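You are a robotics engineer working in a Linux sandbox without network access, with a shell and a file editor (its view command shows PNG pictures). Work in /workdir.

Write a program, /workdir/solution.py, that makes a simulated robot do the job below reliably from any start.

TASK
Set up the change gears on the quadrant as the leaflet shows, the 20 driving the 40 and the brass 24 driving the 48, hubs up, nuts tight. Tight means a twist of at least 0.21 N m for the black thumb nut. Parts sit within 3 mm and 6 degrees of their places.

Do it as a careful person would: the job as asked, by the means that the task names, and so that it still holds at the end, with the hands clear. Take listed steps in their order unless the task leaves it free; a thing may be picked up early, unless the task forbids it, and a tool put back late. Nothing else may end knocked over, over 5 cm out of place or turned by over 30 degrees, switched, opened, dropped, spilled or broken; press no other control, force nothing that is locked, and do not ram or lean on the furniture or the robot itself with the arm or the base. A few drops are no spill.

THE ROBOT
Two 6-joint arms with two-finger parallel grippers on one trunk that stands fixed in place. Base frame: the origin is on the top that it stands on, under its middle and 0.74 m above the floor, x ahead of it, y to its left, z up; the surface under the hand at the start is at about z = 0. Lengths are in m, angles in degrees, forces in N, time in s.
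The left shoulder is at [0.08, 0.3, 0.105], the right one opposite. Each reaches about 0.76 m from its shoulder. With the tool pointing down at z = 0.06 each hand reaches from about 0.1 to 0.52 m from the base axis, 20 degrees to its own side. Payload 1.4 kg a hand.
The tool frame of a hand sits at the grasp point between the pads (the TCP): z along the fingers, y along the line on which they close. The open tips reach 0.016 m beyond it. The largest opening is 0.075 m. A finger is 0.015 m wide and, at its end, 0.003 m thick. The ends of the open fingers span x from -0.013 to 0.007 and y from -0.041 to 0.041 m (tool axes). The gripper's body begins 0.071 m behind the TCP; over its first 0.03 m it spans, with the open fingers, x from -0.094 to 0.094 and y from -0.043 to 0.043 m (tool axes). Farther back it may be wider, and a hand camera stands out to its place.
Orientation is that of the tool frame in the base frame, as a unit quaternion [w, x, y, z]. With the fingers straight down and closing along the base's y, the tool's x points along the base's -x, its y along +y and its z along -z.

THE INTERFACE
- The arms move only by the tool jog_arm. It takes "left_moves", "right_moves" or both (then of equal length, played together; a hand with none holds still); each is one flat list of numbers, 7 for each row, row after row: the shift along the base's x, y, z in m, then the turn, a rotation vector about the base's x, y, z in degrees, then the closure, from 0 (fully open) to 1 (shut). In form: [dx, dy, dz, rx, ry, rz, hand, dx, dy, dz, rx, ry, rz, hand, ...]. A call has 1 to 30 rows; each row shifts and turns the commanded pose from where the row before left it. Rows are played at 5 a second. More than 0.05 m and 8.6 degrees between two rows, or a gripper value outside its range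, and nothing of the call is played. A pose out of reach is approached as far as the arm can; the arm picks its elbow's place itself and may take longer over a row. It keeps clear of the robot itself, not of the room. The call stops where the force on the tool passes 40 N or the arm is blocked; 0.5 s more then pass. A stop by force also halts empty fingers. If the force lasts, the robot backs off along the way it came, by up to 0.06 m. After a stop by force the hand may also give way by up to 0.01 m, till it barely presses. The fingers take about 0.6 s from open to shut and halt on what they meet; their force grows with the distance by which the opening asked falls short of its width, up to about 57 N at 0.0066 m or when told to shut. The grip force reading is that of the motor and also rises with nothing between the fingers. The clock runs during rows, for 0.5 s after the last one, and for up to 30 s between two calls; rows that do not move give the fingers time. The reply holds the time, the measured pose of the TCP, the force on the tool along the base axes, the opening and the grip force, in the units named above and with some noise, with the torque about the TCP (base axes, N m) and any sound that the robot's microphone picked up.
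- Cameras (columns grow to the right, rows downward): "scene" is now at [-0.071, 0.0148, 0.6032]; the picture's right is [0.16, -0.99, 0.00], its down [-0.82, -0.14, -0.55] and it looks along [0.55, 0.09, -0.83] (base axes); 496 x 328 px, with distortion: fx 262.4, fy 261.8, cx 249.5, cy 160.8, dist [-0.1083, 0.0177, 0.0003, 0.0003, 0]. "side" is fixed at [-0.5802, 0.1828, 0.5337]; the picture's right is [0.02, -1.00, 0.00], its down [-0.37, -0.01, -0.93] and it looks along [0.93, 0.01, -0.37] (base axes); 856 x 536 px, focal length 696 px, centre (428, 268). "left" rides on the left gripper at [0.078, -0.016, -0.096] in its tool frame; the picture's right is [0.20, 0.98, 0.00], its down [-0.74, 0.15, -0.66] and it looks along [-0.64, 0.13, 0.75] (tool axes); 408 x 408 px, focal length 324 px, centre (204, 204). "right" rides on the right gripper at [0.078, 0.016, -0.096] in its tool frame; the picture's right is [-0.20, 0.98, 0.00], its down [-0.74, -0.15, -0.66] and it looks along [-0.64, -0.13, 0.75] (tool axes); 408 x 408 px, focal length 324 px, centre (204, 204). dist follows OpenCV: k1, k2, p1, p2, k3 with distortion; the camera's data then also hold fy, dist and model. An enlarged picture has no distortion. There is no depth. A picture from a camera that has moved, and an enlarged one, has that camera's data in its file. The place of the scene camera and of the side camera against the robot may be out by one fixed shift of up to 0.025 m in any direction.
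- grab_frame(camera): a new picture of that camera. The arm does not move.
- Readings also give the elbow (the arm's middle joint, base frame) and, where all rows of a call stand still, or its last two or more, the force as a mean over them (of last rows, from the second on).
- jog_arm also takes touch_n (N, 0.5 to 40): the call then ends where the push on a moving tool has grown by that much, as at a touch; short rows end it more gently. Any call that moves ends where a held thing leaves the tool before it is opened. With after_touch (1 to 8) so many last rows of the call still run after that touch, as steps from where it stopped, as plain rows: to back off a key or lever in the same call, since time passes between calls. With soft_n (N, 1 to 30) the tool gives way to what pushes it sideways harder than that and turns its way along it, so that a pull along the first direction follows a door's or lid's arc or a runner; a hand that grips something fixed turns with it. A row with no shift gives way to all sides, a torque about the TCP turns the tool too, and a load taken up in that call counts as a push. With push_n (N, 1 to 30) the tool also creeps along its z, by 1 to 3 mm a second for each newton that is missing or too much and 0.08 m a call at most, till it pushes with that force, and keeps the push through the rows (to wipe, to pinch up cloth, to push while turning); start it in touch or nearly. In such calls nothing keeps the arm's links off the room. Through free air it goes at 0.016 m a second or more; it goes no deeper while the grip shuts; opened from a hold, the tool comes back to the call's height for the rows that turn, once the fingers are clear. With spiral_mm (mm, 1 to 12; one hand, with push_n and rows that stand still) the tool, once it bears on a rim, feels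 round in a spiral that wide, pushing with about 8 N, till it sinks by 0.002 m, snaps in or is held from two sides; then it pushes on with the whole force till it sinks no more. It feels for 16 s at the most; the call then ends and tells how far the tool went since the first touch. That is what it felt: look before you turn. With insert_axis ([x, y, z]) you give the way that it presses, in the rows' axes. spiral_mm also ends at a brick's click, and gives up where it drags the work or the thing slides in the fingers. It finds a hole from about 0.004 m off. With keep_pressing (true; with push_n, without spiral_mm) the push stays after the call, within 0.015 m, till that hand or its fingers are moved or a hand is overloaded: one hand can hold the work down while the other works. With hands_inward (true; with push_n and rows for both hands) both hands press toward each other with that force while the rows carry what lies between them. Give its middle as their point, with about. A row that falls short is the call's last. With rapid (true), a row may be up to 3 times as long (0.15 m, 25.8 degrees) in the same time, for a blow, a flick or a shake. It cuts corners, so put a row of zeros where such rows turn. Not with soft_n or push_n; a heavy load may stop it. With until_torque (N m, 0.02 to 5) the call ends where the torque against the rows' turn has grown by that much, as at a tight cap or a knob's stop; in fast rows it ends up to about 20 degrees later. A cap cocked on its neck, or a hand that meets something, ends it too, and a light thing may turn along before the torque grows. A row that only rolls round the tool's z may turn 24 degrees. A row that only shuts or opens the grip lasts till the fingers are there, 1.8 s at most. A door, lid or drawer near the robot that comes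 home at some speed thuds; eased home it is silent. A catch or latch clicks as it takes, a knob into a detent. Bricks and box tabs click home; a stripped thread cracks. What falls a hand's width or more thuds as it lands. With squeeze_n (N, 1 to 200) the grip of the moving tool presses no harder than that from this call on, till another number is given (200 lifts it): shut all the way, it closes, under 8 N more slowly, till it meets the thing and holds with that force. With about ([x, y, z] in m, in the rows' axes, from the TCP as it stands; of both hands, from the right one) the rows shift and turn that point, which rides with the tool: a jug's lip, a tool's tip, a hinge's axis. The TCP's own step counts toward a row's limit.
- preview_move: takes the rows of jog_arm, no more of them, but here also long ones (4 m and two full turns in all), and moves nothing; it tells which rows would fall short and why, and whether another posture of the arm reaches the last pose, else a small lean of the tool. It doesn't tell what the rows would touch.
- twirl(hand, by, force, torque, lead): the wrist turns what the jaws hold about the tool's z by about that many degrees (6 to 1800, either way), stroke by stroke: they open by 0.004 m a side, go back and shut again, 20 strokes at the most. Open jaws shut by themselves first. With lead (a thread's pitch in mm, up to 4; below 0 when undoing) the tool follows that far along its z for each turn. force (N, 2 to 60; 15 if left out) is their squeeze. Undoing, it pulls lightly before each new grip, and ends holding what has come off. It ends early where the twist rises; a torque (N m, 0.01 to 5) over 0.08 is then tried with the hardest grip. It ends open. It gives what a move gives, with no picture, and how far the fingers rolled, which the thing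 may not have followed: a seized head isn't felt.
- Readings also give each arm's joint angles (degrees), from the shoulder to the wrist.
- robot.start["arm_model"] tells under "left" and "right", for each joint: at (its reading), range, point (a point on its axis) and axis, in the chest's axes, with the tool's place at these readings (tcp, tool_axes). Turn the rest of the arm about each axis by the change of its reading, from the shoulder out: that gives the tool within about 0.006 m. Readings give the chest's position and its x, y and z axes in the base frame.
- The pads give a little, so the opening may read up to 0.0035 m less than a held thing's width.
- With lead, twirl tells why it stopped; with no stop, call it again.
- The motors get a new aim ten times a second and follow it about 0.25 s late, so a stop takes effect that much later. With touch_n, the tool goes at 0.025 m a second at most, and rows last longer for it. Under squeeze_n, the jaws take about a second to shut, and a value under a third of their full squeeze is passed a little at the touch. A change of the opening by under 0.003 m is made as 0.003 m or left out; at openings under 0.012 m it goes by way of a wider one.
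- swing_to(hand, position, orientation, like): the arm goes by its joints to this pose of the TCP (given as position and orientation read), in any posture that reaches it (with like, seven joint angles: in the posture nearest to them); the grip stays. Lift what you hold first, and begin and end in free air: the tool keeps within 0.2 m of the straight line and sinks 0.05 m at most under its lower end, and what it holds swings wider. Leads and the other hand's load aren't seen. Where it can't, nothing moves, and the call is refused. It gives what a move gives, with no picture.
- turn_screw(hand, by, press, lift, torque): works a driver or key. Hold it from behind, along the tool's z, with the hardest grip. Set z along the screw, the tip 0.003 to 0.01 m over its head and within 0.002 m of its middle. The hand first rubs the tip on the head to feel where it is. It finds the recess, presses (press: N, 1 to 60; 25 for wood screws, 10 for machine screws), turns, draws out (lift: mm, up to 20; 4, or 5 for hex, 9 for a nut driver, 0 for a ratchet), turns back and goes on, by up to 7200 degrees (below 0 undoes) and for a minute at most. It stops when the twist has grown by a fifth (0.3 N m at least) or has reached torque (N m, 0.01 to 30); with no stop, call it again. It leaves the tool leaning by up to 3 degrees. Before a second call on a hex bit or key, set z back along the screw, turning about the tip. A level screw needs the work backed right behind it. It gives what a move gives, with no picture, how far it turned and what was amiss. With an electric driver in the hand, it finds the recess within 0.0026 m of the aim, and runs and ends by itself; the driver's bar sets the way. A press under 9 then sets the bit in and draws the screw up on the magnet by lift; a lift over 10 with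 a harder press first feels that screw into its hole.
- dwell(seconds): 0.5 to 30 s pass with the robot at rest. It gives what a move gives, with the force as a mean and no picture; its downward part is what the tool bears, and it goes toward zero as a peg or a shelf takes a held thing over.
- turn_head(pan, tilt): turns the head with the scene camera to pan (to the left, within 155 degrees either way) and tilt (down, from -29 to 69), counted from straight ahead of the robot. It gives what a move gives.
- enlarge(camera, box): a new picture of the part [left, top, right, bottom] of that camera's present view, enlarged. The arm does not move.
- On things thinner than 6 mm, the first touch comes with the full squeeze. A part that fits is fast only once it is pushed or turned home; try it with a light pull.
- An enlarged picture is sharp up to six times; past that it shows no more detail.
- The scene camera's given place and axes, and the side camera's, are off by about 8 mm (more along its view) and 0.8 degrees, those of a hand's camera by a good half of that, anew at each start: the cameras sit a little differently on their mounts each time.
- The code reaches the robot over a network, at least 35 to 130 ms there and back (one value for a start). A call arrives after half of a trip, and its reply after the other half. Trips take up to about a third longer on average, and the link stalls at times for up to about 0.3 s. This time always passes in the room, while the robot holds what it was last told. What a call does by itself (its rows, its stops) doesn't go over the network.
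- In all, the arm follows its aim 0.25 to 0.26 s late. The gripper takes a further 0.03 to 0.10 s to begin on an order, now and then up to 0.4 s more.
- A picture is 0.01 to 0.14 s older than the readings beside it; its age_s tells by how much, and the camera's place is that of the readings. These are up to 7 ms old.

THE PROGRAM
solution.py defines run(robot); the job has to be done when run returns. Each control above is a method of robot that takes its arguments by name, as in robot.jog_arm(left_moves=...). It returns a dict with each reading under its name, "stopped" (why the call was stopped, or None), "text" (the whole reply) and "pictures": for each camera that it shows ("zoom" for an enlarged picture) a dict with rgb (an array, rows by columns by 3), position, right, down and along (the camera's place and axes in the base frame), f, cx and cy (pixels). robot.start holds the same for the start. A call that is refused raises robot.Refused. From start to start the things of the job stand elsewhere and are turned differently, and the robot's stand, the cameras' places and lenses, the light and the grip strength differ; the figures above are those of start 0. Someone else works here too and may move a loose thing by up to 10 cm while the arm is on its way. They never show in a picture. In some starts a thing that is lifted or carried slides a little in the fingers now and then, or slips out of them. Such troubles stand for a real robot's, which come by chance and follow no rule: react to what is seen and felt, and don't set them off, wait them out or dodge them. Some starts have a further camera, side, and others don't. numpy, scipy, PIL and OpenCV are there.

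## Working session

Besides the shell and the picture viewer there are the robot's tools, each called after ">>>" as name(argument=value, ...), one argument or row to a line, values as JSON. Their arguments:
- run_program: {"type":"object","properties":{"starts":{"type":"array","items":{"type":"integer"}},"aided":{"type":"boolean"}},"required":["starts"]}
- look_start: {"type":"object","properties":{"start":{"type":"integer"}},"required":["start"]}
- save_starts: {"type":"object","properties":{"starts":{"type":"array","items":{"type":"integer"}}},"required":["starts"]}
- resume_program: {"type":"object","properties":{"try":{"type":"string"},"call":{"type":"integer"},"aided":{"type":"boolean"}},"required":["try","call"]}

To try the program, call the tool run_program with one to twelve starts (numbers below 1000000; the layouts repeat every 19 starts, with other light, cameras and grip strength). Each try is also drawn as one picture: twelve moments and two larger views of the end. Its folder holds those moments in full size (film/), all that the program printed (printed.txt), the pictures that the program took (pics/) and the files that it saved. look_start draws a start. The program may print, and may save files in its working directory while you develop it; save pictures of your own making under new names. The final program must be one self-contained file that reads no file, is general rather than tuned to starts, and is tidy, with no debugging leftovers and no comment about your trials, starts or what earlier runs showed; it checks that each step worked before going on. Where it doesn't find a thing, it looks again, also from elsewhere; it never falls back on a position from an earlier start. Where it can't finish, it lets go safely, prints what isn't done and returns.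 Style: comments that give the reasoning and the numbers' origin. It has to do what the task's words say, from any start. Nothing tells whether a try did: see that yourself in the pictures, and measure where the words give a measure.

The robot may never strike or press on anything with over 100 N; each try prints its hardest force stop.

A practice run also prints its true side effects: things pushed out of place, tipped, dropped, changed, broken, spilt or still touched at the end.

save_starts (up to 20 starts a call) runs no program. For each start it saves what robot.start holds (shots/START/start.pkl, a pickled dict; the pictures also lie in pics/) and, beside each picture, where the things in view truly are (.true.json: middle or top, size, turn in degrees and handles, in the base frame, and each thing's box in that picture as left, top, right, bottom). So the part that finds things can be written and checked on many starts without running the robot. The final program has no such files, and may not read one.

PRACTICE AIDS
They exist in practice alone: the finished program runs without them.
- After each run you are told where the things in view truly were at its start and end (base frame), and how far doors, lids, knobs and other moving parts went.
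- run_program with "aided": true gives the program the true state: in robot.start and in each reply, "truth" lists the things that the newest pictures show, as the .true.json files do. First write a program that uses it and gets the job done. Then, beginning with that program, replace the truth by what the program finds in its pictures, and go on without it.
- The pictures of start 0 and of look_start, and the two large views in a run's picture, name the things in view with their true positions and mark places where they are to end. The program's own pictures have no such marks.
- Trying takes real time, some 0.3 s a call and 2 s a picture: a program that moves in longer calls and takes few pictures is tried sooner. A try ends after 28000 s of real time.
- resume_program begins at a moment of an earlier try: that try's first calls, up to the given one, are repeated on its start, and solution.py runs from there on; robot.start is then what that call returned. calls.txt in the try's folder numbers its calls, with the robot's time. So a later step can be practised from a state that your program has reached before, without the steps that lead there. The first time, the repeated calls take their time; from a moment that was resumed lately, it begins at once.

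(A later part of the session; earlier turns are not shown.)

```bash
cd /workdir; cat src/c_vision.py src/d_survey.py
```

```text
# ---------------------------------------------------------------------------
# Pictures
# ---------------------------------------------------------------------------

# Materials by log(red / green) and log(blue / green), counted from the green cloth of the same
# picture, which takes out the camera's colour cast. "warm" is wood, copper and brass.
MATERIALS = [("cloth", 0.03, 0.01), ("grey", 0.19, 0.15), ("grey", 0.25, 0.25),
             ("olive", 0.2, -0.08), ("olive", 0.16, -0.25), ("red", 0.95, -0.05), ("red", 0.68, 0.12),
             ("warm", 0.47, -0.15), ("warm", 0.62, -0.4), ("warm", 0.4, -0.6)]
DIRECTIONS = 12  # bins for the direction of an edge


class View:
    """A picture, and the pose T of its camera: x to the right, y down, z along the view."""

    def __init__(self, picture, T):
        self.rgb, self.f, self.T = picture["rgb"], picture["f"], T
        self.centre = np.array([picture["cx"], picture["cy"]]) - 0.5
        self.size = np.array(self.rgb.shape[1::-1])
        self.covered = np.zeros(self.rgb.shape[:2], np.uint8)
        # The square root gives edges in shadow as much weight as bright ones.
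        self.root = np.sqrt(self.rgb.astype(np.float32) + 4)
        self.others = ()  # things that may hide what is being fitted
        self.cache = {}

    @property
    def eye(self):
        return self.T[:3, 3]

    def pixels(self, points):
        X = apply(inv(self.T), points)
        return self.centre + self.f * X[..., :2] / np.maximum(X[..., 2:], 1)

    def ground(self, pixels, z):
        """The points at height z that the pixels show."""
        rays = np.insert((np.asarray(pixels) - self.centre) / self.f, 2, 1, -1) @ self.T[:3, :3].T
        return self.eye + rays * (z - self.eye[2]) / np.minimum(rays[..., 2:], -0.01)

    def mm_per_pixel(self, point):
        return max(apply(inv(self.T), point)[2], 30) / self.f

    def project(self, edges):
        """Pixels of edge points, and the directions across the edge there."""
        u = self.pixels(edges[:, :3])
        along = self.pixels(edges[:, :3] + 0.01 * edges[:, 3:]) - u
        return u, along[:, ::-1] * [1, -1] / (np.linalg.norm(along, axis=1, keepdims=True) + 1e-12)

    def paint(self, image, hulls, corner=(0, 0), value=1):
        for points in hulls:
            points = points[apply(inv(self.T), points)[:, 2] > 15]
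            if len(points) > 2:
                hull = cv2.convexHull(np.round(8 * (self.pixels(points) - corner)).astype(np.int32))
                cv2.fillConvexPoly(image, hull, value, shift=3)
        return image

    def cover(self, hulls):
        """Marks what stands in the way, with a rim of four pixels."""
        self.covered |= cv2.dilate(self.paint(np.zeros_like(self.covered), hulls), np.ones((9, 9)))

    def shows(self, pixels):
        x, y = np.clip(np.round(pixels), 0, self.size - 1).astype(int).T
        return ((pixels > 3) & (pixels < self.size - 4)).all(1) & (self.covered[y, x] == 0)

    def slopes(self, blur, scale=1.0):
        """Gradients of the three colours along x and y, in units of the picture's own grain."""
        if (blur, scale) not in self.cache:
            image = cv2.resize(self.root, None, fx=scale, fy=scale, interpolation=cv2.INTER_AREA)
            image = cv2.GaussianBlur(image, (0, 0), blur)
            g = np.dstack([cv2.Sobel(image, cv2.CV_32F, *order, ksize=1) / 2 for order in ((1, 0), (0, 1))])
            grain = np.percentile(np.linalg.norm(g[::3, ::3], axis=2), 35)
            self.cache[blur, scale] = g / max(grain, 0.02)
        return self.cache[blur, scale]

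    def across(self, pixels, normals, steps, blur=0.8):
        """Edge strength along the normals, averaged over three pixels of the edge's length."""
        g, total = self.slopes(blur), 0
        for k in (-1.5, 0, 1.5):
            start = pixels + k * normals[:, ::-1] * [-1, 1]
            at = (start[:, None] + normals[:, None] * steps[:, None]).astype(np.float32)
            for i in (0, 1):
                part = np.ascontiguousarray(g[..., 3 * i:3 * i + 3])
                total = total + cv2.remap(part, at, None, cv2.INTER_LINEAR) * normals[:, i, None, None]
        return np.linalg.norm(total, axis=2) / 3

    def edge_maps(self, scale):
        """For each direction, 0 to 1: how clearly an edge across it passes each pixel."""
        if scale not in self.cache:
            g = self.slopes(0.9, scale)
            G = [np.linalg.norm(g[..., :3] * np.float32(np.cos(a)) + g[..., 3:] * np.float32(np.sin(a)), axis=2)
                 for a in np.arange(DIRECTIONS) * np.pi / DIRECTIONS]
            G = [np.maximum(G[k] - G[k - DIRECTIONS // 2], 0) for k in range(DIRECTIONS)]
            self.cache[scale] = np.array([cv2.GaussianBlur(e / (e + 3), (0, 0), 0.7) for e in G])
        return self.cache[scale]

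    def chroma(self):
        L = np.log(cv2.GaussianBlur(self.rgb.astype(np.float32), (0, 0), 1.2) + 3)
        return L[..., [0, 2]] - L[..., 1:2]

    def material(self, name):
        """Where the picture shows that material. An eighth of the picture has to be cloth."""
        if "material" not in self.cache:
            chroma = self.chroma()
            lit = chroma[self.rgb[..., 1] > 25]
            chroma -= np.median(lit[lit[:, 0] <= np.percentile(lit[:, 0], 20)], 0) if len(lit) else 0
            self.cache["material"] = np.argmin([((chroma - np.float32(m[1:])) ** 2).sum(2) for m in MATERIALS], 0)
        return np.array([m[0] == name for m in MATERIALS], np.uint8)[self.cache["material"]]


def search(view, guesses, pivot, spread, grain):
    """Tries each guess (a set of edges) at every shift in the picture, in steps of grain mm.

    Returns the index of the best guess and its shift in the world.
    """
    mm = view.mm_per_pixel(pivot)
    scale = min(1.0, 2 ** (round(2 * np.log2(mm / grain)) / 2))
    reach = int(2.5 * spread * scale / mm) + 2
    pad = reach + 1
    maps = np.pad(view.edge_maps(scale), ((0, 0), (pad, pad), (pad, pad)))
    steps = np.arange(-reach, reach + 1) * mm / scale
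    penalty = 0.01 * (steps ** 2 + steps[:, None] ** 2) / (spread + grain) ** 2
    best = (-1.0, 0, np.zeros(3))
    for index, edges in enumerate(guesses):
        u, n = view.project(edges)
        seen = view.shows(u)
        bins = np.round(np.arctan2(n[:, 1], n[:, 0]) / np.pi * DIRECTIONS).astype(int) % DIRECTIONS
        corners = np.round((u[seen] + 0.5) * scale - 0.5).astype(int) + pad - reach
        total = sum(maps[k, y:y + len(steps), x:x + len(steps)] for k, (x, y) in zip(bins[seen], corners))
        score = total / (seen.sum() + 10) - penalty
        if score.max() > best[0]:
            y, x = np.unravel_index(score.argmax(), score.shape)
            best = (score.max(), index, view.T[:3, :2] @ steps[[x, y]])
    return best[1:]


class Fit:
    """Moves things, as one body, onto the edges in a picture.

    expected is where the body's frame T should be, and sigma its doubt (shift, then turn).
    The result is T, its covariance, and the share of the edges that the picture bears out.
    """

    def __init__(self, view, things, T, expected, sigma):
        local = [(thing, inv(T) @ thing.T) for thing in things]
        mm = view.mm_per_pixel(T[:3, 3])
        # Blur and chamfers leave the apparent size in doubt by about 0.15 mm, and with it the range.
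        # A seventh unknown, a false shift along the line of sight, takes that up.
        size = np.std(visible_edges(things, view.eye)[:, :3], 0).max() * 1.4
        sight = (T[:3, 3] - view.eye) * 0.15 / size
        prior = np.diag(1 / np.r_[sigma, 1.0] ** 2)
        x = np.r_[offset(expected, T), 0.0]
        H, self.share = prior, 0.0
        for window in (1.0, 0.8, 0.6, 0.45, 0.3, 0.3, 0.3):
            seeming = moved(expected, x[:3] + x[6] * sight, x[3:6])
            edges = visible_edges([Thing(t.shape, seeming @ L, t.turned) for t, L in local], view.eye, view.others)
            u, n = view.project(edges)
            seen = view.shows(u)
            if seen.sum() < 20:
                break
            P, u, n = edges[seen, :3], u[seen], n[seen]
            reach = max(window / mm, 1.5 + 1.5 * window)
            miss, weight = nearest_edges(view, u, n, reach)
            weight /= (1 + (miss / (0.35 * reach)) ** 2) ** 2
            normal = np.stack([((view.pixels(P + 0.01 * e) - u) * n).sum(1) / 0.01 for e in np.eye(3)], 1)
            J = np.c_[normal, np.cross(P - seeming[:3, 3], normal), normal @ sight]
            # Neighbouring points err together, so four of them count as one measurement.
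            Jw = J * (weight / 4 / (0.3 ** 2 + (0.05 / mm) ** 2))[:, None]
            H = Jw.T @ J + prior
            x += np.linalg.solve(H, Jw.T @ miss - prior @ x)
            self.share = weight.mean()
        self.T, self.covariance = moved(expected, x[:3], x[3:6]), np.linalg.inv(H)[:6, :6]
        self.seeming = moved(self.T, x[6] * sight)


def nearest_edges(view, pixels, normals, reach):
    """How far along its normal each pixel is from an edge, and how clear that edge is, 0 to 1."""
    steps = np.arange(-np.ceil(reach) - 1, np.ceil(reach) + 1.1, 0.5)
    g = view.across(pixels, normals, steps)
    peaks = g[:, 1:-1] * ((g[:, 1:-1] >= g[:, 2:]) & (g[:, 1:-1] > g[:, :-2]))
    i = (np.minimum(peaks, 10) * np.exp(-(steps[1:-1] / reach) ** 2)).argmax(1)
    k = np.arange(len(pixels))
    a, b, c = g[k, i], g[k, i + 1], g[k, i + 2]
    between = np.clip(0.25 * (a - c) / np.minimum(a - 2 * b + c, -1e-6), -0.5, 0.5)
    return steps[i + 1] + between, np.clip((peaks[k, i] - 1) / 3, 0, 1)


def locate(view, things, T, sigma, turns=(0.0,)):
    """Searches for a body whose frame is about T, at each of the turns about its axis, and fits it."""
    def body(frame):
        return [Thing(thing.shape, frame @ inv(T) @ thing.T, thing.turned) for thing in things]

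    def outline(frame):
        edges = visible_edges(body(frame), view.eye, view.others)
        return place_edges(inv(frame), edges[::len(edges) // 400 + 1])

    sight = T[:3, 3] - view.eye
    points = visible_edges(things, view.eye)[:, :3]
    size = np.linalg.norm(points - points.mean(0), axis=1).max()
    # Shifts across the view are all tried. Range and turns are tried in steps that halve each round.
    spread = max(sigma[:3])
    steps = 1.2 * np.array([np.linalg.norm(sight * sigma[:3]) / (sight @ sight), *sigma[3:]])
    frames = [T @ upright((0, 0, 0), turn) for turn in turns]
    expected = None
    while expected is None or size * steps.max() > 0.4:
        grain = max(0.3, spread / 15, size * steps.max() / 2.5)
        grid = list(itertools.product(*[(0, -step, step) if size * step > 0.8 * grain else (0,) for step in steps]))
        trials = [(moved(frame, sight * d, turn), edges) for frame, edges in zip(frames, map(outline, frames))
                  for d, *turn in grid]
        index, shift = search(view, [place_edges(*trial) for trial in trials], T[:3, 3], spread, grain)
        expected = frames[index // len(grid)] if expected is None else expected
        frames, spread, steps = [moved(trials[index][0], shift)], max(spread / 3, 1), steps * 0.6
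    return Fit(view, body(frames[0]), frames[0], expected, sigma)


def edge_strength(view, edges):
    """0 to 1 for each edge point; not a number where the picture does not show it."""
    u, n = view.project(edges)
    g = view.across(u, n, np.array([-1.0, 0, 1]) * max(0.7, 0.15 / view.mm_per_pixel(edges[0, :3]))).max(1)
    return np.where(view.shows(u), g / (g + 4), np.nan)


def key_scores(view, thing, others, yaws):
    """For each yaw, 0 to 1: how well the picture shows the thing's key or keyway there."""
    mm = view.mm_per_pixel(thing.place)
    plain, across = view.project(visible_edges([Thing(thing.shape, thing.T), *others], view.eye))
    tree = cKDTree(plain)
    frames = [thing.T @ upright((0, 0, 0), yaw - yaw_of(thing.T)) for yaw in yaws]
    marks = KEY if thing.shape is BUSH else KEYWAY
    edges = np.vstack([place_edges(T, marks) for T in frames])
    strength = edge_strength(view, edges)
    for other in (thing, *others):
        strength[other.hides(edges[:, :3], view.eye)] = np.nan
    # An edge that runs along one of the round edges would be there without the key, too.
    u, n = view.project(edges)
    distance, k = tree.query(u)
    strength[(distance * mm < 1.2) & (np.abs(((u - plain[k]) * across[k]).sum(1)) * mm < 0.5)
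             & (np.abs((n * across[k]).sum(1)) > 0.9)] = np.nan
    strength = strength.reshape(len(yaws), -1)
    scores = np.nansum(strength, 1) / (np.isfinite(strength).sum(1) + 0.25 * len(marks))
    if thing.shape is BUSH:
        return scores
    # The notch also differs in colour from the face round it. Closing wipes out a printed number's strokes.
    notch = [(x, y, 20) for x in (10.4, 11.1, 11.8) for y in (-2, -1, 0, 1, 2)]
    u = view.pixels(np.array([apply(T, notch) for T in frames])).astype(np.float32)
    wiped = cv2.morphologyEx(cv2.GaussianBlur(view.root, (0, 0), 0.7), cv2.MORPH_CLOSE, np.ones((int(1 / mm) + 1,) * 2))
    colours = cv2.remap(wiped, u, None, cv2.INTER_LINEAR)
    contrast = np.median(np.linalg.norm(colours - np.median(colours, (0, 1)), axis=2), 1)
    return scores * np.sqrt(ndimage.maximum_filter1d(contrast, len(yaws) // 15 | 1, mode="wrap") / contrast.max())


def key_yaw(view, thing, others=(), roughly=False):
    """The direction of the key or keyway, if the picture leaves no doubt. A gear's lies under a tooth."""
    yaws = yaw_of(thing.T) + np.linspace(0, 2 * np.pi, thing.shape.teeth or 240, endpoint=False)
    scores = key_scores(view, thing, others, yaws)
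    best = yaws[scores.argmax()]
    rival = scores[np.abs(wrap(yaws - best)) > 25 * DEG].max()
    if thing.shape is BUSH:
        # A bare wall scores up to 0.34. From the side, a key's direction only shows to about 20 degrees.
        aside = abs(wrap(best - np.arctan2(*(view.eye - thing.place)[1::-1])))
        if roughly and aside < 95 * DEG and scores.max() > 0.41:
            return best
        if aside > 75 * DEG or scores.max() < 0.35:
            return None
    return best if scores.max() > max(0.15, 1.35 * rival) else None
# ---------------------------------------------------------------------------
# Finding things on the table by their outline against the cloth
# ---------------------------------------------------------------------------

def quadrant_things(T):
    return [Thing(PLATE, T, True)] + [Thing(STUD, T @ upright(place)) for place in STUDS.values()]


def stitch(whole, tiles, zoom):
    """One large picture from enlarged tiles, which all share the axes of the whole one."""
    f, centre = whole["f"] * zoom, np.array([whole["cx"], whole["cy"]]) * zoom
    size = tuple(int(side * zoom) for side in whole["rgb"].shape[1::-1])
    rgb = np.zeros((size[1], size[0], 3), np.uint8)
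    for tile in (whole, *tiles):
        scale = f / tile["f"]
        x, y = centre - 0.5 - scale * (np.array([tile["cx"], tile["cy"]]) - 0.5)
        cv2.warpAffine(tile["rgb"], np.array([[scale, 0, x], [0, scale, y]]), size, rgb,
                       cv2.INTER_LINEAR, cv2.BORDER_TRANSPARENT)
    return dict(whole, rgb=rgb, f=f, cx=centre[0], cy=centre[1])


def from_above(view, image, z=0.0, step=4.0):
    """The image laid onto the level z, and the points that its pixels stand for."""
    x, y = np.meshgrid(np.arange(-200, 1000, step), np.arange(-700, 900, step), indexing="ij")
    points = np.dstack([x, y, z + 0 * x])
    return cv2.remap(image, view.pixels(points).astype(np.float32), None, cv2.INTER_NEAREST), points


def largest_patch(mask):
    labels, count = ndimage.label(mask)
    return labels == 1 + np.bincount(labels.ravel(), minlength=count + 2)[1:].argmax()


def find_quadrant(view):
    """The plate is the only large olive patch that lies within the cloth."""
    cloth, points = from_above(view, view.material("cloth"), COLLAR_Z)
    olive = from_above(view, view.material("olive"), COLLAR_Z)[0]
    olive = largest_patch(ndimage.binary_opening(olive & ndimage.binary_fill_holes(cloth), iterations=2))
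    if olive.sum() < 100:
        return None
    # The plate's middle is 15 mm from the middle stud, in a direction that is not known yet.
    T = upright(points[olive].mean(0))
    T = locate(view, quadrant_things(T), T, np.array([20, 20, 3, 0.01, 0.01, 0.05]), np.arange(0, 360, 5) * DEG).T
    for _ in range(2):
        fit = locate(view, quadrant_things(T), T, np.array([12, 12, 18, 0.014, 0.014, 0.05]))
        T = fit.T
    return fit


def find_leaflet(view):
    """The leaflet's lower edge has bright paper behind it, and cloth before it and past both ends."""
    cloth, points = from_above(view, view.material("cloth").astype(np.float32))
    light = from_above(view, view.rgb[..., 1].astype(np.float32))[0]
    paper = (1 - cloth) * (light > 1.15 * np.median(light[cloth > 0]))
    x, y = np.mgrid[-240:241:4, -240:241:4]
    best = (0.0, None)
    for yaw in np.arange(-90, 90, 1.5) * DEG:
        behind, along = x * np.cos(yaw) + y * np.sin(yaw), np.abs(y * np.cos(yaw) - x * np.sin(yaw))
        within = along < LEAFLET_WIDTH / 2
        bands = [(paper, within & (behind > 0) & (behind < 16)), (cloth, within & (behind < 0) & (behind > -12)),
                 (cloth, ~within & (along < LEAFLET_WIDTH / 2 + 24) & (behind > 0) & (behind < 12))]
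        score = sum(cv2.filter2D(image, -1, np.float32(band / band.sum())) for image, band in bands) / 3
        if score.max() > best[0]:
            best = (score.max(), upright(points.reshape(-1, 3)[score.argmax()], yaw))
    return [Thing(LEAFLET, best[1])] if best[0] > 0.7 else []


def find_table(view):
    """The corners of the cloth's outline."""
    cloth, points = from_above(view, view.material("cloth"))
    cloth = points[largest_patch(ndimage.binary_opening(cloth, iterations=3))]
    return cv2.approxPolyDP(cv2.convexHull(cloth[:, :2].astype(np.float32)), 8, True)[:, 0]


def match_outline(view, thing, reach):
    """Slides the thing's outline over the picture, by up to reach pixels.

    The score is 1 where its material fills the outline and a 4 mm band round it has none.
    Returns the best places with their scores.
    """
    name = thing.shape.colour
    if name not in view.cache:
        view.cache[name] = (view.material(name) - np.float32(0.5)) * (view.covered == 0)
    hulls = thing.hulls()
    u = view.pixels(np.vstack(hulls))
    band = int(np.ceil(4 / view.mm_per_pixel(thing.place)))
    corner = np.floor(u.min(0)).astype(int) - band - 1
    size = np.ceil(u.max(0)).astype(int) + band + 2 - corner
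    if size.max() > view.size.max():
        return []
    inside = view.paint(np.zeros(size[::-1], np.uint8), hulls, corner)
    ring = cv2.dilate(inside, cv2.getStructuringElement(cv2.MORPH_ELLIPSE, (2 * band + 1,) * 2)) - inside
    window = cv2.warpAffine(view.cache[name], np.c_[np.eye(2), reach - corner], tuple(size + 2 * reach),
                            flags=cv2.INTER_NEAREST)
    score = cv2.matchTemplate(window, np.float32(inside / inside.sum() - ring / ring.sum()), cv2.TM_CCORR)
    middle = thing.place + UP * thing.shape.height / 2
    found = []
    for y, x in np.argwhere((score > 0.25) & (score >= ndimage.maximum_filter(score, 3 * band))):
        shift = view.ground(view.pixels(middle) + (x - reach, y - reach), middle[2]) - middle
        found.append((float(score[y, x]), Thing(thing.shape, moved(thing.T, shift))))
    return sorted(found, key=lambda pair: -pair[0])[:4]


def sightings(view, shape, wanted, z=0.0, yaws=(0.0,)):
    """Scored things of that shape, best first, from wherever wanted(place) holds."""
    # Over a step of 7 degrees the outline changes little.
    step = int(0.12 * view.f)
    mask = view.material(shape.colour) * (view.covered == 0)
    found = []
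    for x, y in itertools.product(*[range(step // 2, side, step) for side in view.size]):
        place = view.ground((x, y), z + shape.height / 2) * [1, 1, 0] + UP * z
        near = mask[max(y - step, 0):y + step, max(x - step, 0):x + step]
        if near.sum() < 30 or not wanted(place, 2 * step * view.mm_per_pixel(place)):
            continue
        for yaw in yaws:
            for _, thing in match_outline(view, Thing(shape, upright(place, yaw)), step // 2 + 2):
                found += match_outline(view, thing, step // 6)[:1]
    return sorted([pair for pair in found if wanted(pair[1].place, 0)], key=lambda pair: -pair[0])


def find_strip(view, wanted):
    """The washers hide part of its wood, so it scores less than other things."""
    found = sightings(view, STRIP, wanted, yaws=np.arange(0, 180, 10) * DEG)
    if not found or found[0][0] < 0.4:
        return None
    turned = [Thing(STRIP, moved(found[0][1].T, turn=UP * angle * DEG)) for angle in range(-6, 7, 2)]
    return max((pair for strip in turned for pair in match_outline(view, strip, 12)), key=lambda pair: pair[0])[1]


def shade_fits(view, thing):
    """Nuts and washers are alike in size and hue, but a washer is lighter than the cloth and a nut is not."""
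    if thing.shape not in (NUT, WASHER):
        return True
    inside = view.paint(np.zeros_like(view.covered), thing.hulls())
    around = cv2.dilate(inside, np.ones((25, 25))) & view.material("cloth")
    light = around.any() and np.median(view.rgb[inside > 0]) > 1.2 * np.median(view.rgb[around > 0])
    return light == (thing.shape is WASHER)
```

```bash
cd /workdir; cat dbg.py mk.sh rs.sh lg.sh ctx.sh st.py ed.py; cat exp8.py
```

```text
# ======== development wrapper ========
import time as _time, pickle as _pickle, traceback as _tb
_N=[0]; _R=[None]; _CALLS=[0]
def _r(v,n=1): return np.round(np.asarray(v,float),n).tolist()
def _o(A,B): return _r(offset(A,B)*[1,1,1,57.3,57.3,57.3])
_LOG=open('log.txt','w')
_print=print
def log(*a): _print('[%d]'%_CALLS[0],*a,file=_LOG,flush=True)
class _Robot:
    def __init__(s,r): s._r=r; s.start=r.start; s.Refused=r.Refused; s.truth={}
    def __getattr__(s,n):
        f=getattr(s._r,n)
        def g(**k):
            _CALLS[0]+=1; r=f(**k)
            if r.get('stopped'): log('STOPPED',n,r['stopped'])
            if 'truth' in r: s.truth=r['truth']
            t=r.get('text','')
            for l in t.split('\n'):
                if 'sound' in l.lower() or 'hear' in l.lower(): log('TEXT',l[:200])
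            return r
        return g
def _draw(v,things,tag):
    im=(255*(v.rgb[:,:,::-1]/255.)**.6).astype(np.uint8); k=2 if im.shape[1]<600 else 1
    im[cv2.morphologyEx(v.covered,cv2.MORPH_GRADIENT,np.ones((2,2)))>0]=(255,0,255)
    im=cv2.resize(im,None,fx=k,fy=k,interpolation=cv2.INTER_CUBIC)
    if things:
        u,n=v.project(visible_edges(things,v.eye,v.others))
        for p in u[v.shows(u)]: cv2.circle(im,tuple((((p+.5)*k-.5)*16).astype(int)),12,(255,255,0),-1,cv2.LINE_AA,4)
    _N[0]+=1; cv2.imwrite('v%03d_%s.jpg'%(_N[0],tag),im,[1,85]); return _N[0]
_VIEWS=[]
_locate=locate
def locate(view,things,T,sigma,turns=(0.0,)):
    t0=_time.time(); f=_locate(view,things,T,sigma,turns); name=things[0].shape.name.split()[0]
    n=_draw(view,[Thing(t.shape,f.seeming@inv(T)@t.T,t.turned) for t in things],name) if name!='fingers' else 0
    if KEEP and view.rgb.shape[1]<600: _VIEWS.append((n,_CALLS[0],view.rgb,view.f,view.centre,view.T.copy(),view.covered,[(t.shape.name,t.T,t.turned) for t in things],T,sigma,f.seeming))
    log('  v%d'%n,name,'share %.2f'%f.share,_o(T,f.T),'sd',_r(np.sqrt(np.diag(f.covariance))*[1,1,1,57,57,57]),'rng %.1f'%(np.linalg.norm(f.seeming[:3,3]-view.eye)-np.linalg.norm(f.T[:3,3]-view.eye)),'%.1fs'%(_time.time()-t0))
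    return f
def _wrap(cls,name,after=None,before=None):
    f=getattr(cls,name)
    def g(s,*a,**k):
        if before: log(name,before(s,*a,**k))
        try: r=f(s,*a,**k)
        except Trouble as e: log(name,'TROUBLE',e); raise
        if after: log(name,'->',after(s,r,*a,**k))
        return r
    setattr(cls,name,g)
def _stock(s,r,view,afresh=True):
    _draw(view,s.loose,'stock'); return [(t.shape.name[:3],*_r(t.place[:2],0)) for t in s.loose]
_wrap(Bench,'take_stock',_stock)
_wrap(Bench,'calibrate',lambda s,r,arm:(arm.side,_r(arm.errors[:6]/DEG),_r(arm.errors[6:12]),_r(arm.errors[12:]/DEG,2),'resid',[_o(seen,inv(arm.tool(q)@arm.mount())@T) for q,T,seen,w in arm.sights if q is not None]))
KEEP=False

_wrap(Job,'plan',lambda s,r,part,stud,*a:None if r[0] is None else (part.shape.name,_r(part.place),round(yaw_of(part.T)/DEG),part.turned,r[0].side,'direct',r[2],'q',_r(r[0].posture(r[1])/DEG,0),'pitch',round(np.arccos(-r[1][2,2])/DEG)))
_wrap(Job,'take',lambda s,r,arm,part,T,st:('opening',round(arm.opening,1),'held',_r(arm.held.place),'tilt',round(np.arccos(-arm.held.T[2,2])/DEG,1)))
_wrap(Job,'inspect',lambda s,r,stud,*a:(stud,r and round(float(r),1),[round(yaw_of(t.T)/DEG,1) for t in s.stacks[stud]]))
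_wrap(Job,'put_down',lambda s,r,*a:(_r(r.place),round(yaw_of(r.T)/DEG)))
_wrap(Job,'mount',lambda s,r,stud:'done',lambda s,stud:(s.left.held.shape.name,stud))
_wrap(Job,'take_aim',lambda s,r,arm,stud,T:(_o(s.stud_pose(stud,44,0),arm.trim@s.stud_pose(stud,44,0)),'q',_r(arm.q/DEG,0)))
_wrap(Arm,'wiggle',lambda s,r,*a:(_r(s.in_hand().place),s.reply[s.side+'_ft_force']))
_wrap(Arm,'press_down',lambda s,r,d:('depth %.1f left %.1f'%(d,r),_r(s.in_hand().place) if s.held else _r(s.tool()[:3,3]),s.reply[s.side+'_ft_force']))
_key_yaw=key_yaw
def key_yaw(view,thing,others=(),**k):
    y=_key_yaw(view,thing,others,**k); yaws=yaw_of(thing.T)+np.linspace(0,2*np.pi,thing.shape.teeth or 240,endpoint=False); sc=key_scores(view,thing,others,yaws); b=yaws[sc.argmax()]
    log('  key',None if y is None else round(wrap(y)/DEG,1),'best %.0f %.2f rival %.2f az %.0f'%(wrap(b)/DEG,sc.max(),sc[np.abs(wrap(yaws-b))>25*DEG].max(),wrap(b-np.arctan2(*(view.eye-thing.place)[1::-1]))/DEG)); return y

_wrap(Job,'examine',lambda s,r,arm,part:('trim',_r(apply(arm.trim,part.place)-part.place)))
import io as _io, base64 as _b64, zlib as _zl
_SH={s.name:s for s in list(globals().values()) if isinstance(s,Shape)}
class _P(_pickle.Pickler):
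    def persistent_id(s,o):
        if isinstance(o,Shape): return o.name
        if isinstance(o,_Robot): return 'robot'
        if isinstance(o,type) and o.__name__ in('Job','Arm','Thing'): return 'cls'+o.__name__
def checkpoint(b):
    f=_io.BytesIO()
    for a in (b.left,b.right): a.reply={k:v for k,v in a.reply.items() if k!='pictures'}
    st=dict(b.robot.start); st['pictures']={k:dict(v,rgb=np.zeros_like(v['rgb'])) for k,v in st['pictures'].items()}
    _P(f).dump((b,st,_CALLS[0])); open('state_%04d.b64'%_CALLS[0],'wb').write(_b64.b64encode(_zl.compress(f.getvalue())))
def restore(robot,text):
    class U(_pickle.Unpickler):
        def persistent_load(s,i): return robot if i=='robot' else globals()[i[3:]] if i.startswith('cls') else _SH[i]
    b,robot.start,_CALLS[0]=U(_io.BytesIO(_zl.decompress(_b64.b64decode(text)))).load()
    if not hasattr(b,'lost'):
        b.lost=None; b.bad_grasps=[]; b.keys_seen={s for s in STUDS if b.stacks[s]}
        b.left.calibrated=True; b.right.calibrated=False; b.left.expected_errors=np.zeros(15); b.right.errors=b.right.expected_errors=np.r_[np.zeros(6),b.left.errors[6:9],np.zeros(6)]
    return b
STATE=None
_wrap(Arm,'guarded',lambda s,r,*a:r)
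_grips=Arm.grips
def grips(s,shape):
    r=_grips(s,shape)
    if not r: log('NOGRIP',shape.name,s.opening,'at',_r(s.tool()[:3,3]))
    return r
Arm.grips=grips
_wrap(Job,'drag',lambda s,r,part:(_r(part.place),_r(s.left.q/DEG,0)))

_wrap(Job,'start_nut',lambda s,r,stud:round(s.stacks[stud][-1].place[2]-COLLAR_Z,1),lambda s,stud:stud)
_wrap(Job,'stroke',lambda s,r,grip,stud,*a,**k:(round(r,1),_r((s.left.tool()@grip)[:3,3]-s.stud_pose(stud,0,0)[:3,3]),s.left.twist(),s.left.reply['left_finger_force']))
_wrap(Job,'tighten',lambda s,r,nut:(r,s.left.twist(),'friction',_r(np.median(s.idle_twists),2)))
_wrap(Job,'free_hand',lambda s,r,arm:arm.side,lambda s,arm:(arm.side,_r(arm.tool()[:3,3]),arm.held and arm.held.shape.name,arm.opening))
_wrap(Job,'relay',None,lambda s,arm,part,*a:(arm.side,part.shape.name))
_cg=Job.check_grip
def check_grip(s,arm):
    a=arm.held.T.copy(); _cg(s,arm); o=offset(a,arm.held.T)*[1,1,1,57.3,57.3,57.3]
    if np.abs(o).max()>2.5: log('SLID',arm.held.shape.name,_r(o))
Job.check_grip=check_grip
_step=Job.step
def step(s,shape,stud,level):
    log('=====',shape.name,stud,'t',s.left.reply.get('time_s')); checkpoint(s); _step(s,shape,stud,level)
Job.step=step
def print(*a): log('PRINT',*a); _print(*a)
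_run=run
def run(robot):
    robot=_Robot(robot)
    try:
        if not STATE: return _run(robot)
        b=restore(robot,STATE)
        for shape,stud in STEPS[b.done:]:
            b.insist(b.step,shape,stud,[x for x in STEPS[:b.done] if x[1]==stud].__len__()); b.done+=1
        b.withdraw()
    except Exception: log(_tb.format_exc()); _print(_tb.format_exc()[-200:])
#!/bin/bash
# mk.sh [extra files]: development build
cd /workdir; for f in src/*.py; do cat $f; echo; echo; done > solution.py; cat dbg.py "$@" >> solution.py; python3 -m py_compile solution.py
#!/bin/bash
# rs.sh run call exp.py : development build that resumes from a checkpoint
cd /workdir; ./mk.sh $3; echo "STATE='$(cat runs/$1/state_$(printf %04d $2).b64)'" >> solution.py
#!/bin/bash
# lg.sh run from_call to_call
awk -v a=$2 -v b=${3:-99999} '{n=substr($1,2)+0; if($1!~/^\[/ || (n>=a&&n<=b)) print}' /workdir/runs/$1/log.txt | sed 's/ sd \[[^]]*\]//; s/np.float64(\([^)]*\))/\1/g; s/\.0\([],]\)/\1/g; s/, /,/g; s/ [0-9.]*s$//; s/'"'"'//g' | cut -c1-${W:-150}
#!/bin/bash
# ctx.sh run pattern before after [max]
W=${W:-150} ./lg.sh $1 0 | grep -v "TROUBLE\|fingers share" | grep -m${5:-1} -B$3 -A$4 "$2"
from lib import *
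import io,base64,zlib
class R_: pass
def load(run,call):
    robot=R_()
    class U(pickle.Unpickler):
        def persistent_load(s,i): return robot if i=='robot' else globals()[i[3:]] if i.startswith('cls') else SH[i]
    b,robot.start,n=U(io.BytesIO(zlib.decompress(base64.b64decode(open(f'runs/{run}/state_{call:04d}.b64').read())))).load(); return b
def sub(p,*pairs):
    s=open(p).read()
    for a,b in pairs:
        assert s.count(a)==1,(p,a,s.count(a))
        s=s.replace(a,b)
    open(p,'w').write(s)
def between(p,a,b,new):
    s=open(p).read(); i=s.index(a); j=s.index(b,i) if b else len(s)
    open(p,'w').write(s[:i]+new+s[j:])
def run(robot):
    robot=_Robot(robot); b=Job(robot)
    try:
        b.get_bearings(); b.calibrate(b.left); b.search_bench(False); checkpoint(b)
        nut=min([p for p in b.loose if p.shape is NUT],key=lambda p:p.place[1])
        _play=Arm.play
        def play(s,postures,**o):
            _play(s,postures,**o); log('play',len(postures),'miss',_o(s.tool(),s.tool(postures[-1])),'dq',_r((postures[-1]-s.q)/DEG),'at',_r(s.tool()[:3,3]),s.opening,s.reply['left_ft_force'],s.reply['text'].split('\n')[0][:250])
        Arm.play=play
        _take=Job.take
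        def take(s,arm,part,T,st):
            A,B=links(arm.q)[3],links(arm.posture(T))[3]
            r=robot.preview_move(left_moves=np.r_[offset(A,B)*np.repeat([.001,1/DEG],3),arm.closure].tolist()); log('PREVIEW',{k:v for k,v in r.items() if k!='pictures'})
            _take(s,arm,part,T,st)
        Job.take=take
        b.pick(nut,'C')
    except Exception: log(_tb.format_exc())
```

```bash
cd /workdir; cat runs/022_start162/printed.txt | head -20; W=140 ./ctx.sh 022_start162 "NOGRIP" 12 22 2; ls runs/022_start162/film
```

```text
Trouble: the left arm stopped in row 13 (left hand): the held thing left the tool; the commanded pose is now the measured one
Trouble: the left arm stopped in row 20 (left hand): the held thing left the tool; the commanded pose is now the measured one
Trouble: the 48-tooth gear is not where it was
Trouble: the 48-tooth gear is not where it was
Trouble: the 48-tooth gear is not where it was
Trouble: the 48-tooth gear is not where it was
Trouble: the 48-tooth gear is not where it was
Trouble: the 48-tooth gear is not where it was
Stopped: 7 attempts at one step failed
Not done: 48-tooth gear on stud C, washer on stud A, washer on stud B, washer on stud C, nut on stud A, nut on stud B, nut on stud C
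[372] plan -> (40-tooth gear,[312.1,513.7,0],100,True,left,direct,True,q,[41,12,113,47,9,58],pitch,8)
[377]   v65 40-tooth share 0.63 [-1.2,-0.1,2.6,0.5,0.2,0.2] rng -0.2
[377]   key 100.1 best 100 0.49 rival 0.18 az -67
[377] examine -> (trim,[0,0,-3.5])
[377] plan -> (40-tooth gear,[312.7,514.1,0],100,True,left,direct,True,q,[41,12,112,48,9,58],pitch,8)
[378] guarded -> False
[389]   v66 40-tooth share 0.61 [0.3,0,-0.4,-0.3,0.5,-0] rng -0.2
[389] take -> (opening,30.4,held,[1.6,0,25.9],tilt,8.4)
[389] mount (40-tooth gear,B)
[390] STOPPED jog_arm stopped in row 13 (left hand): the held thing left the tool; the commanded pose is now the measured one
[390] PRINT Trouble: the left arm stopped in row 13 (left hand): the held thing left the tool; the commanded pose is now the measured one
[390] free_hand (left,[328.8,465.5,110],40-tooth gear,0.0)
[391] NOGRIP 40-tooth gear 0.0 at [328.9,465.5,109.9]
[392] free_hand -> left
[412] take_stock -> [(was,230,-70.0),(was,270,-44.0),(was,311,-18.0),(nut,249,52.0),(48-,478,65.0),(nut,127,-147.0),(spa,313,-209.0),(32-,74
[412] ===== 40-tooth gear B t 720.5
[417]   v68 plate share 0.48 [0.5,-1.1,0.1,-0,0.2,-0.5] rng 0.0
[418]   v69 bush share 0.58 [-0.1,-0,-0.2,0.1,-0.5,0] rng -0.2
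[418]   v70 bush share 0.59 [-0.2,0,-0.2,0.1,-0.4,0] rng 0.0
[418]   key 167.0 best 167 0.67 rival 0.25 az -2
[418] inspect -> (B,-0.2,[167])
[418] plan -> (40-tooth gear,[321.3,474.4,0],0,False,left,direct,True,q,[37,10,116,43,1,-9],pitch,8)
[423]   v71 40-tooth share 0.62 [-1.1,-1.5,1.8,0.4,0.4,1.3] rng -0.2
[423]   key 109.3 best 109 0.61 rival 0.18 az -122
[423] examine -> (trim,[0.8,-0.6,-2.8])
[423] plan -> (40-tooth gear,[321.3,474.4,0],109,True,left,direct,True,q,[35,8,116,45,7,39],pitch,8)
[424] guarded -> False
[427]   v72 40-tooth share 0.61 [0.1,-0.3,-0.3,0.4,0.3,-0.3] rng 0.0
[427]   key 109.0 best 109 0.50 rival 0.23 az -69
[427] examine -> (trim,[-0.3,1,-3.1])
[427] plan -> (40-tooth gear,[321.3,474.4,0],109,True,left,direct,True,q,[35,8,116,45,7,38],pitch,8)
[428] guarded -> False
[439]   v73 40-tooth share 0.65 [1,-0,-0.2,-0.2,0.4,-0.2] rng -0.3
[439] take -> (opening,30.4,held,[2,-0,25.9],tilt,8.4)
[439] mount (40-tooth gear,B)
--
[647]   v112 48-tooth share 0.63 [-0.5,0,-0.4,-0.1,0,0.3] rng 0.0
[647]   key -55.4 best -55 0.48 rival 0.10 az 86
[647] examine -> (trim,[0.3,0.2,-4.7])
[647] plan -> (48-tooth gear,[478,65.4,0],-55,True,left,direct,True,q,[-30,44,64,64,-5,-63],pitch,8)
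[648] guarded -> False
[655]   v113 48-tooth share 0.65 [1.5,-0.1,0.1,0.2,-0,0.3] rng -0.2
[655] take -> (opening,30.4,held,[1.4,-0.1,26.4],tilt,8.1)
[655] mount (48-tooth gear,C)
[656] STOPPED jog_arm stopped in row 20 (left hand): the held thing left the tool; the commanded pose is now the measured one
[656] TEXT heard: thud
[656] PRINT Trouble: the left arm stopped in row 20 (left hand): the held thing left the tool; the commanded pose is now the measured one
[656] free_hand (left,[448.5,103.3,164],48-tooth gear,0.0)
[657] NOGRIP 48-tooth gear 0.0 at [448.5,103.3,164]
[658] free_hand -> left
[658] free_hand (right,[305.9,-265,249.5],None,43.9)
[659] free_hand -> right
[681] take_stock -> [(was,230,-70.0),(was,270,-44.0),(was,311,-18.0),(nut,249,52.0),(nut,127,-147.0),(32-,743,326.0),(48-,473,100.0),(nut,15
[681] ===== 48-tooth gear C t 1234.1
[686]   v115 plate share 0.48 [0.1,-0.3,-0,0.1,0.1,-0.2] rng 0.0
[687]   v116 spacer share 0.70 [0.1,0.2,0.2,0.1,0.2,-0] rng -0.3
[687]   v117 bush share 0.65 [-0.1,0.1,-0.1,0,0,0] rng -0.0
[687]   key 138.0 best 138 0.61 rival 0.26 az -19
[687] inspect -> (C,0.2,[138,137.7])
[687] plan -> (48-tooth gear,[473.2,100.1,0],0,False,left,direct,True,q,[-28,40,72,56,0,-14],pitch,8)
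[692]   v118 48-tooth share 0.23 [-1.4,0.3,7.2,0.2,0.2,-1.9] rng -0.4
[692]   v119 48-tooth share 0.17 [2.4,-1.1,8.7,0.4,0.3,-4.2] rng -0.1
[692] take_stock -> [(was,230,-70.0),(was,270,-44.0),(was,311,-18.0),(nut,249,52.0),(nut,127,-147.0),(32-,743,326.0),(nut,158,-49.0),(48-,46
[692] PRINT Trouble: the 48-tooth gear is not where it was
[692] free_hand (left,[465.8,101.7,89],None,44.900000000000006)
[693] free_hand -> left
[693] free_hand (right,[305.9,-265.3,249],None,58.1)
[694] free_hand -> right
[695] ===== 48-tooth gear C t 1276.0
[699]   v121 plate share 0.48 [0.3,-0.2,-0.1,0.1,0.1,-0.2] rng 0.0
[700]   v122 spacer share 0.69 [0,0.2,0.3,0.1,0.2,-0] rng -0.3
00_0s.png
01_46s.png
02_106s.png
03_155s.png
04_251s.png
05_346s.png
06_533s.png
07_737s.png
08_912s.png
09_1066s.png
10_1316s.png
11_1474s.png
```

```bash
cd /workdir; cat mont.py; ls runs/022_start162/ | grep -E "v11[4-9]|v12[0-9]"; python3 - <<'E'
import cv2,numpy as np
d='runs/022_start162/'
import glob
ims=[cv2.resize(cv2.imread(f),(600,600)) for f in sorted(glob.glob(d+'v118*')+glob.glob(d+'v120*')+glob.glob(d+'v121*'))]
cv2.imwrite('my/m.png',np.hstack(ims))
E
```

```text
import sys, cv2, numpy as np
def mont(files, out, cols, scale=1.0, labels=None):
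    ims=[cv2.imread(f) if isinstance(f,str) else f for f in files]
    ims=[cv2.resize(i,None,fx=scale,fy=scale,interpolation=cv2.INTER_CUBIC if scale>1 else cv2.INTER_AREA) for i in ims]
    h=max(i.shape[0] for i in ims); w=max(i.shape[1] for i in ims)
    rows=(len(ims)+cols-1)//cols
    M=np.zeros((rows*h,cols*w,3),np.uint8)
    for k,i in enumerate(ims):
        r,c=divmod(k,cols); M[r*h:r*h+i.shape[0],c*w:c*w+i.shape[1]]=i
        l=labels[k] if labels else (files[k][-28:] if isinstance(files[k],str) else str(k))
        cv2.putText(M,str(l),(c*w+3,r*h+13),0,0.42,(0,255,255),1)
    cv2.imwrite(out,M)
if __name__=='__main__':
    mont(sys.argv[4:],sys.argv[1],int(sys.argv[2]),float(sys.argv[3]))
v114_stock.jpg
v115_plate.jpg
v116_spacer.jpg
v117_bush.jpg
v118_48-tooth.jpg
v119_48-tooth.jpg
v120_stock.jpg
v121_plate.jpg
v122_spacer.jpg
v123_bush.jpg
v124_48-tooth.jpg
v125_48-tooth.jpg
v126_stock.jpg
v127_plate.jpg
v128_spacer.jpg
v129_bush.jpg
```

View /workdir/my/m.png

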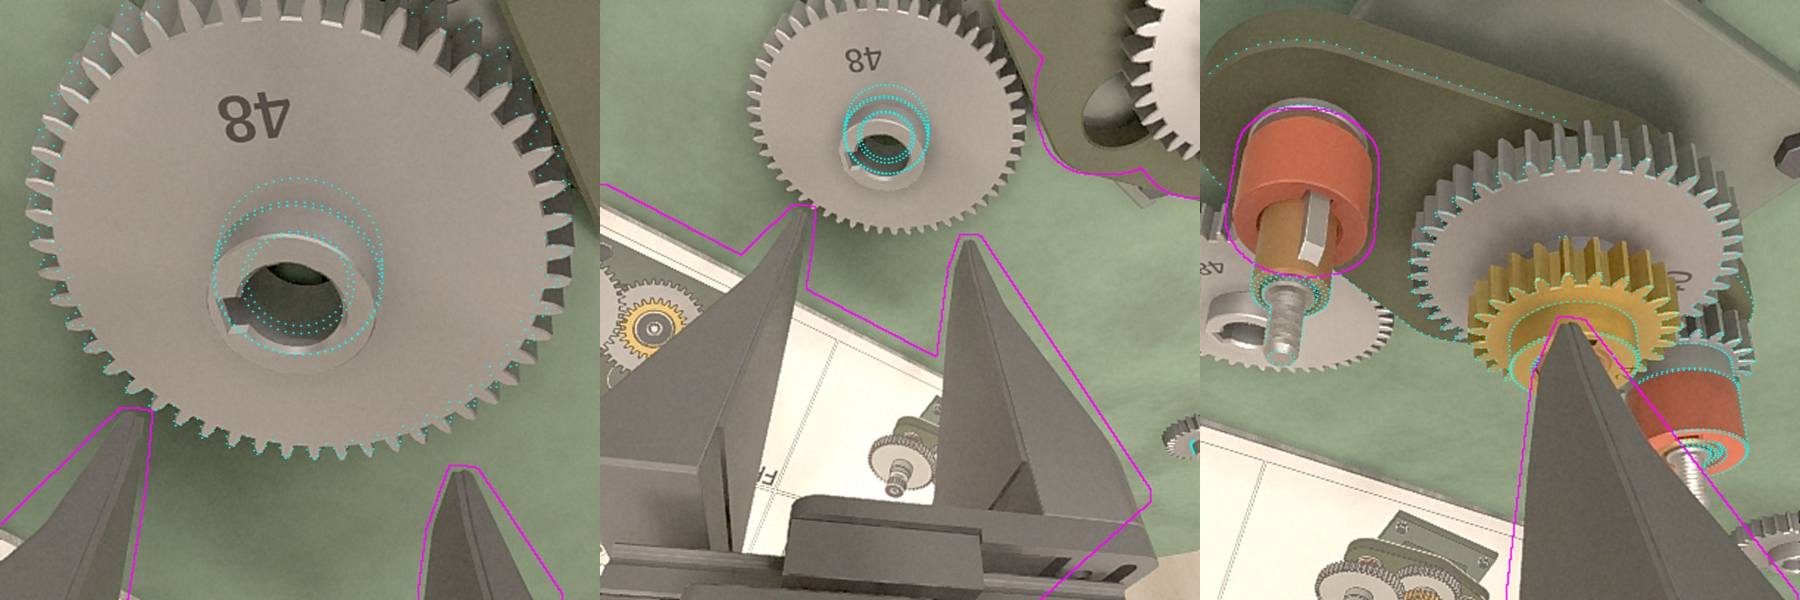

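```bash
cd /workdir; for r in runs/01[5-9]* runs/02*; do [ -f $r/log.txt ] || continue; n=$(grep -c "NOGRIP.* 0\.[0-9] at\|left the tool" $r/log.txt); if [ $n -gt 0 ]; then echo "$r: $(grep "NOGRIP" $r/log.txt | sed 's/NOGRIP //' | cut -c1-70 | tr '\n' ';' | cut -c1-330)"; fi; done; ls runs/022_start162 | grep -v "^v\|^state"
```

```text
runs/015_start0: 
runs/016_start0: 
runs/020_start134: 
runs/020_start145: 
runs/020_start151: 
runs/022_start154: [186] bush 0.0 at [612.0, 290.1, 78.4];[864] washer 0.0 at [119.3, -11.7, 97.4];
runs/022_start158: [641] 48-tooth gear 0.0 at [390.2, -23.0, 153.1];
runs/022_start162: [391] 40-tooth gear 0.0 at [328.9, 465.5, 109.9];[657] 48-tooth gear 0.0 at [448.5, 103.3, 164.0];
runs/022_start166: 
calls.txt
film
film.png
log.txt
pics
printed.txt
solution.py
```

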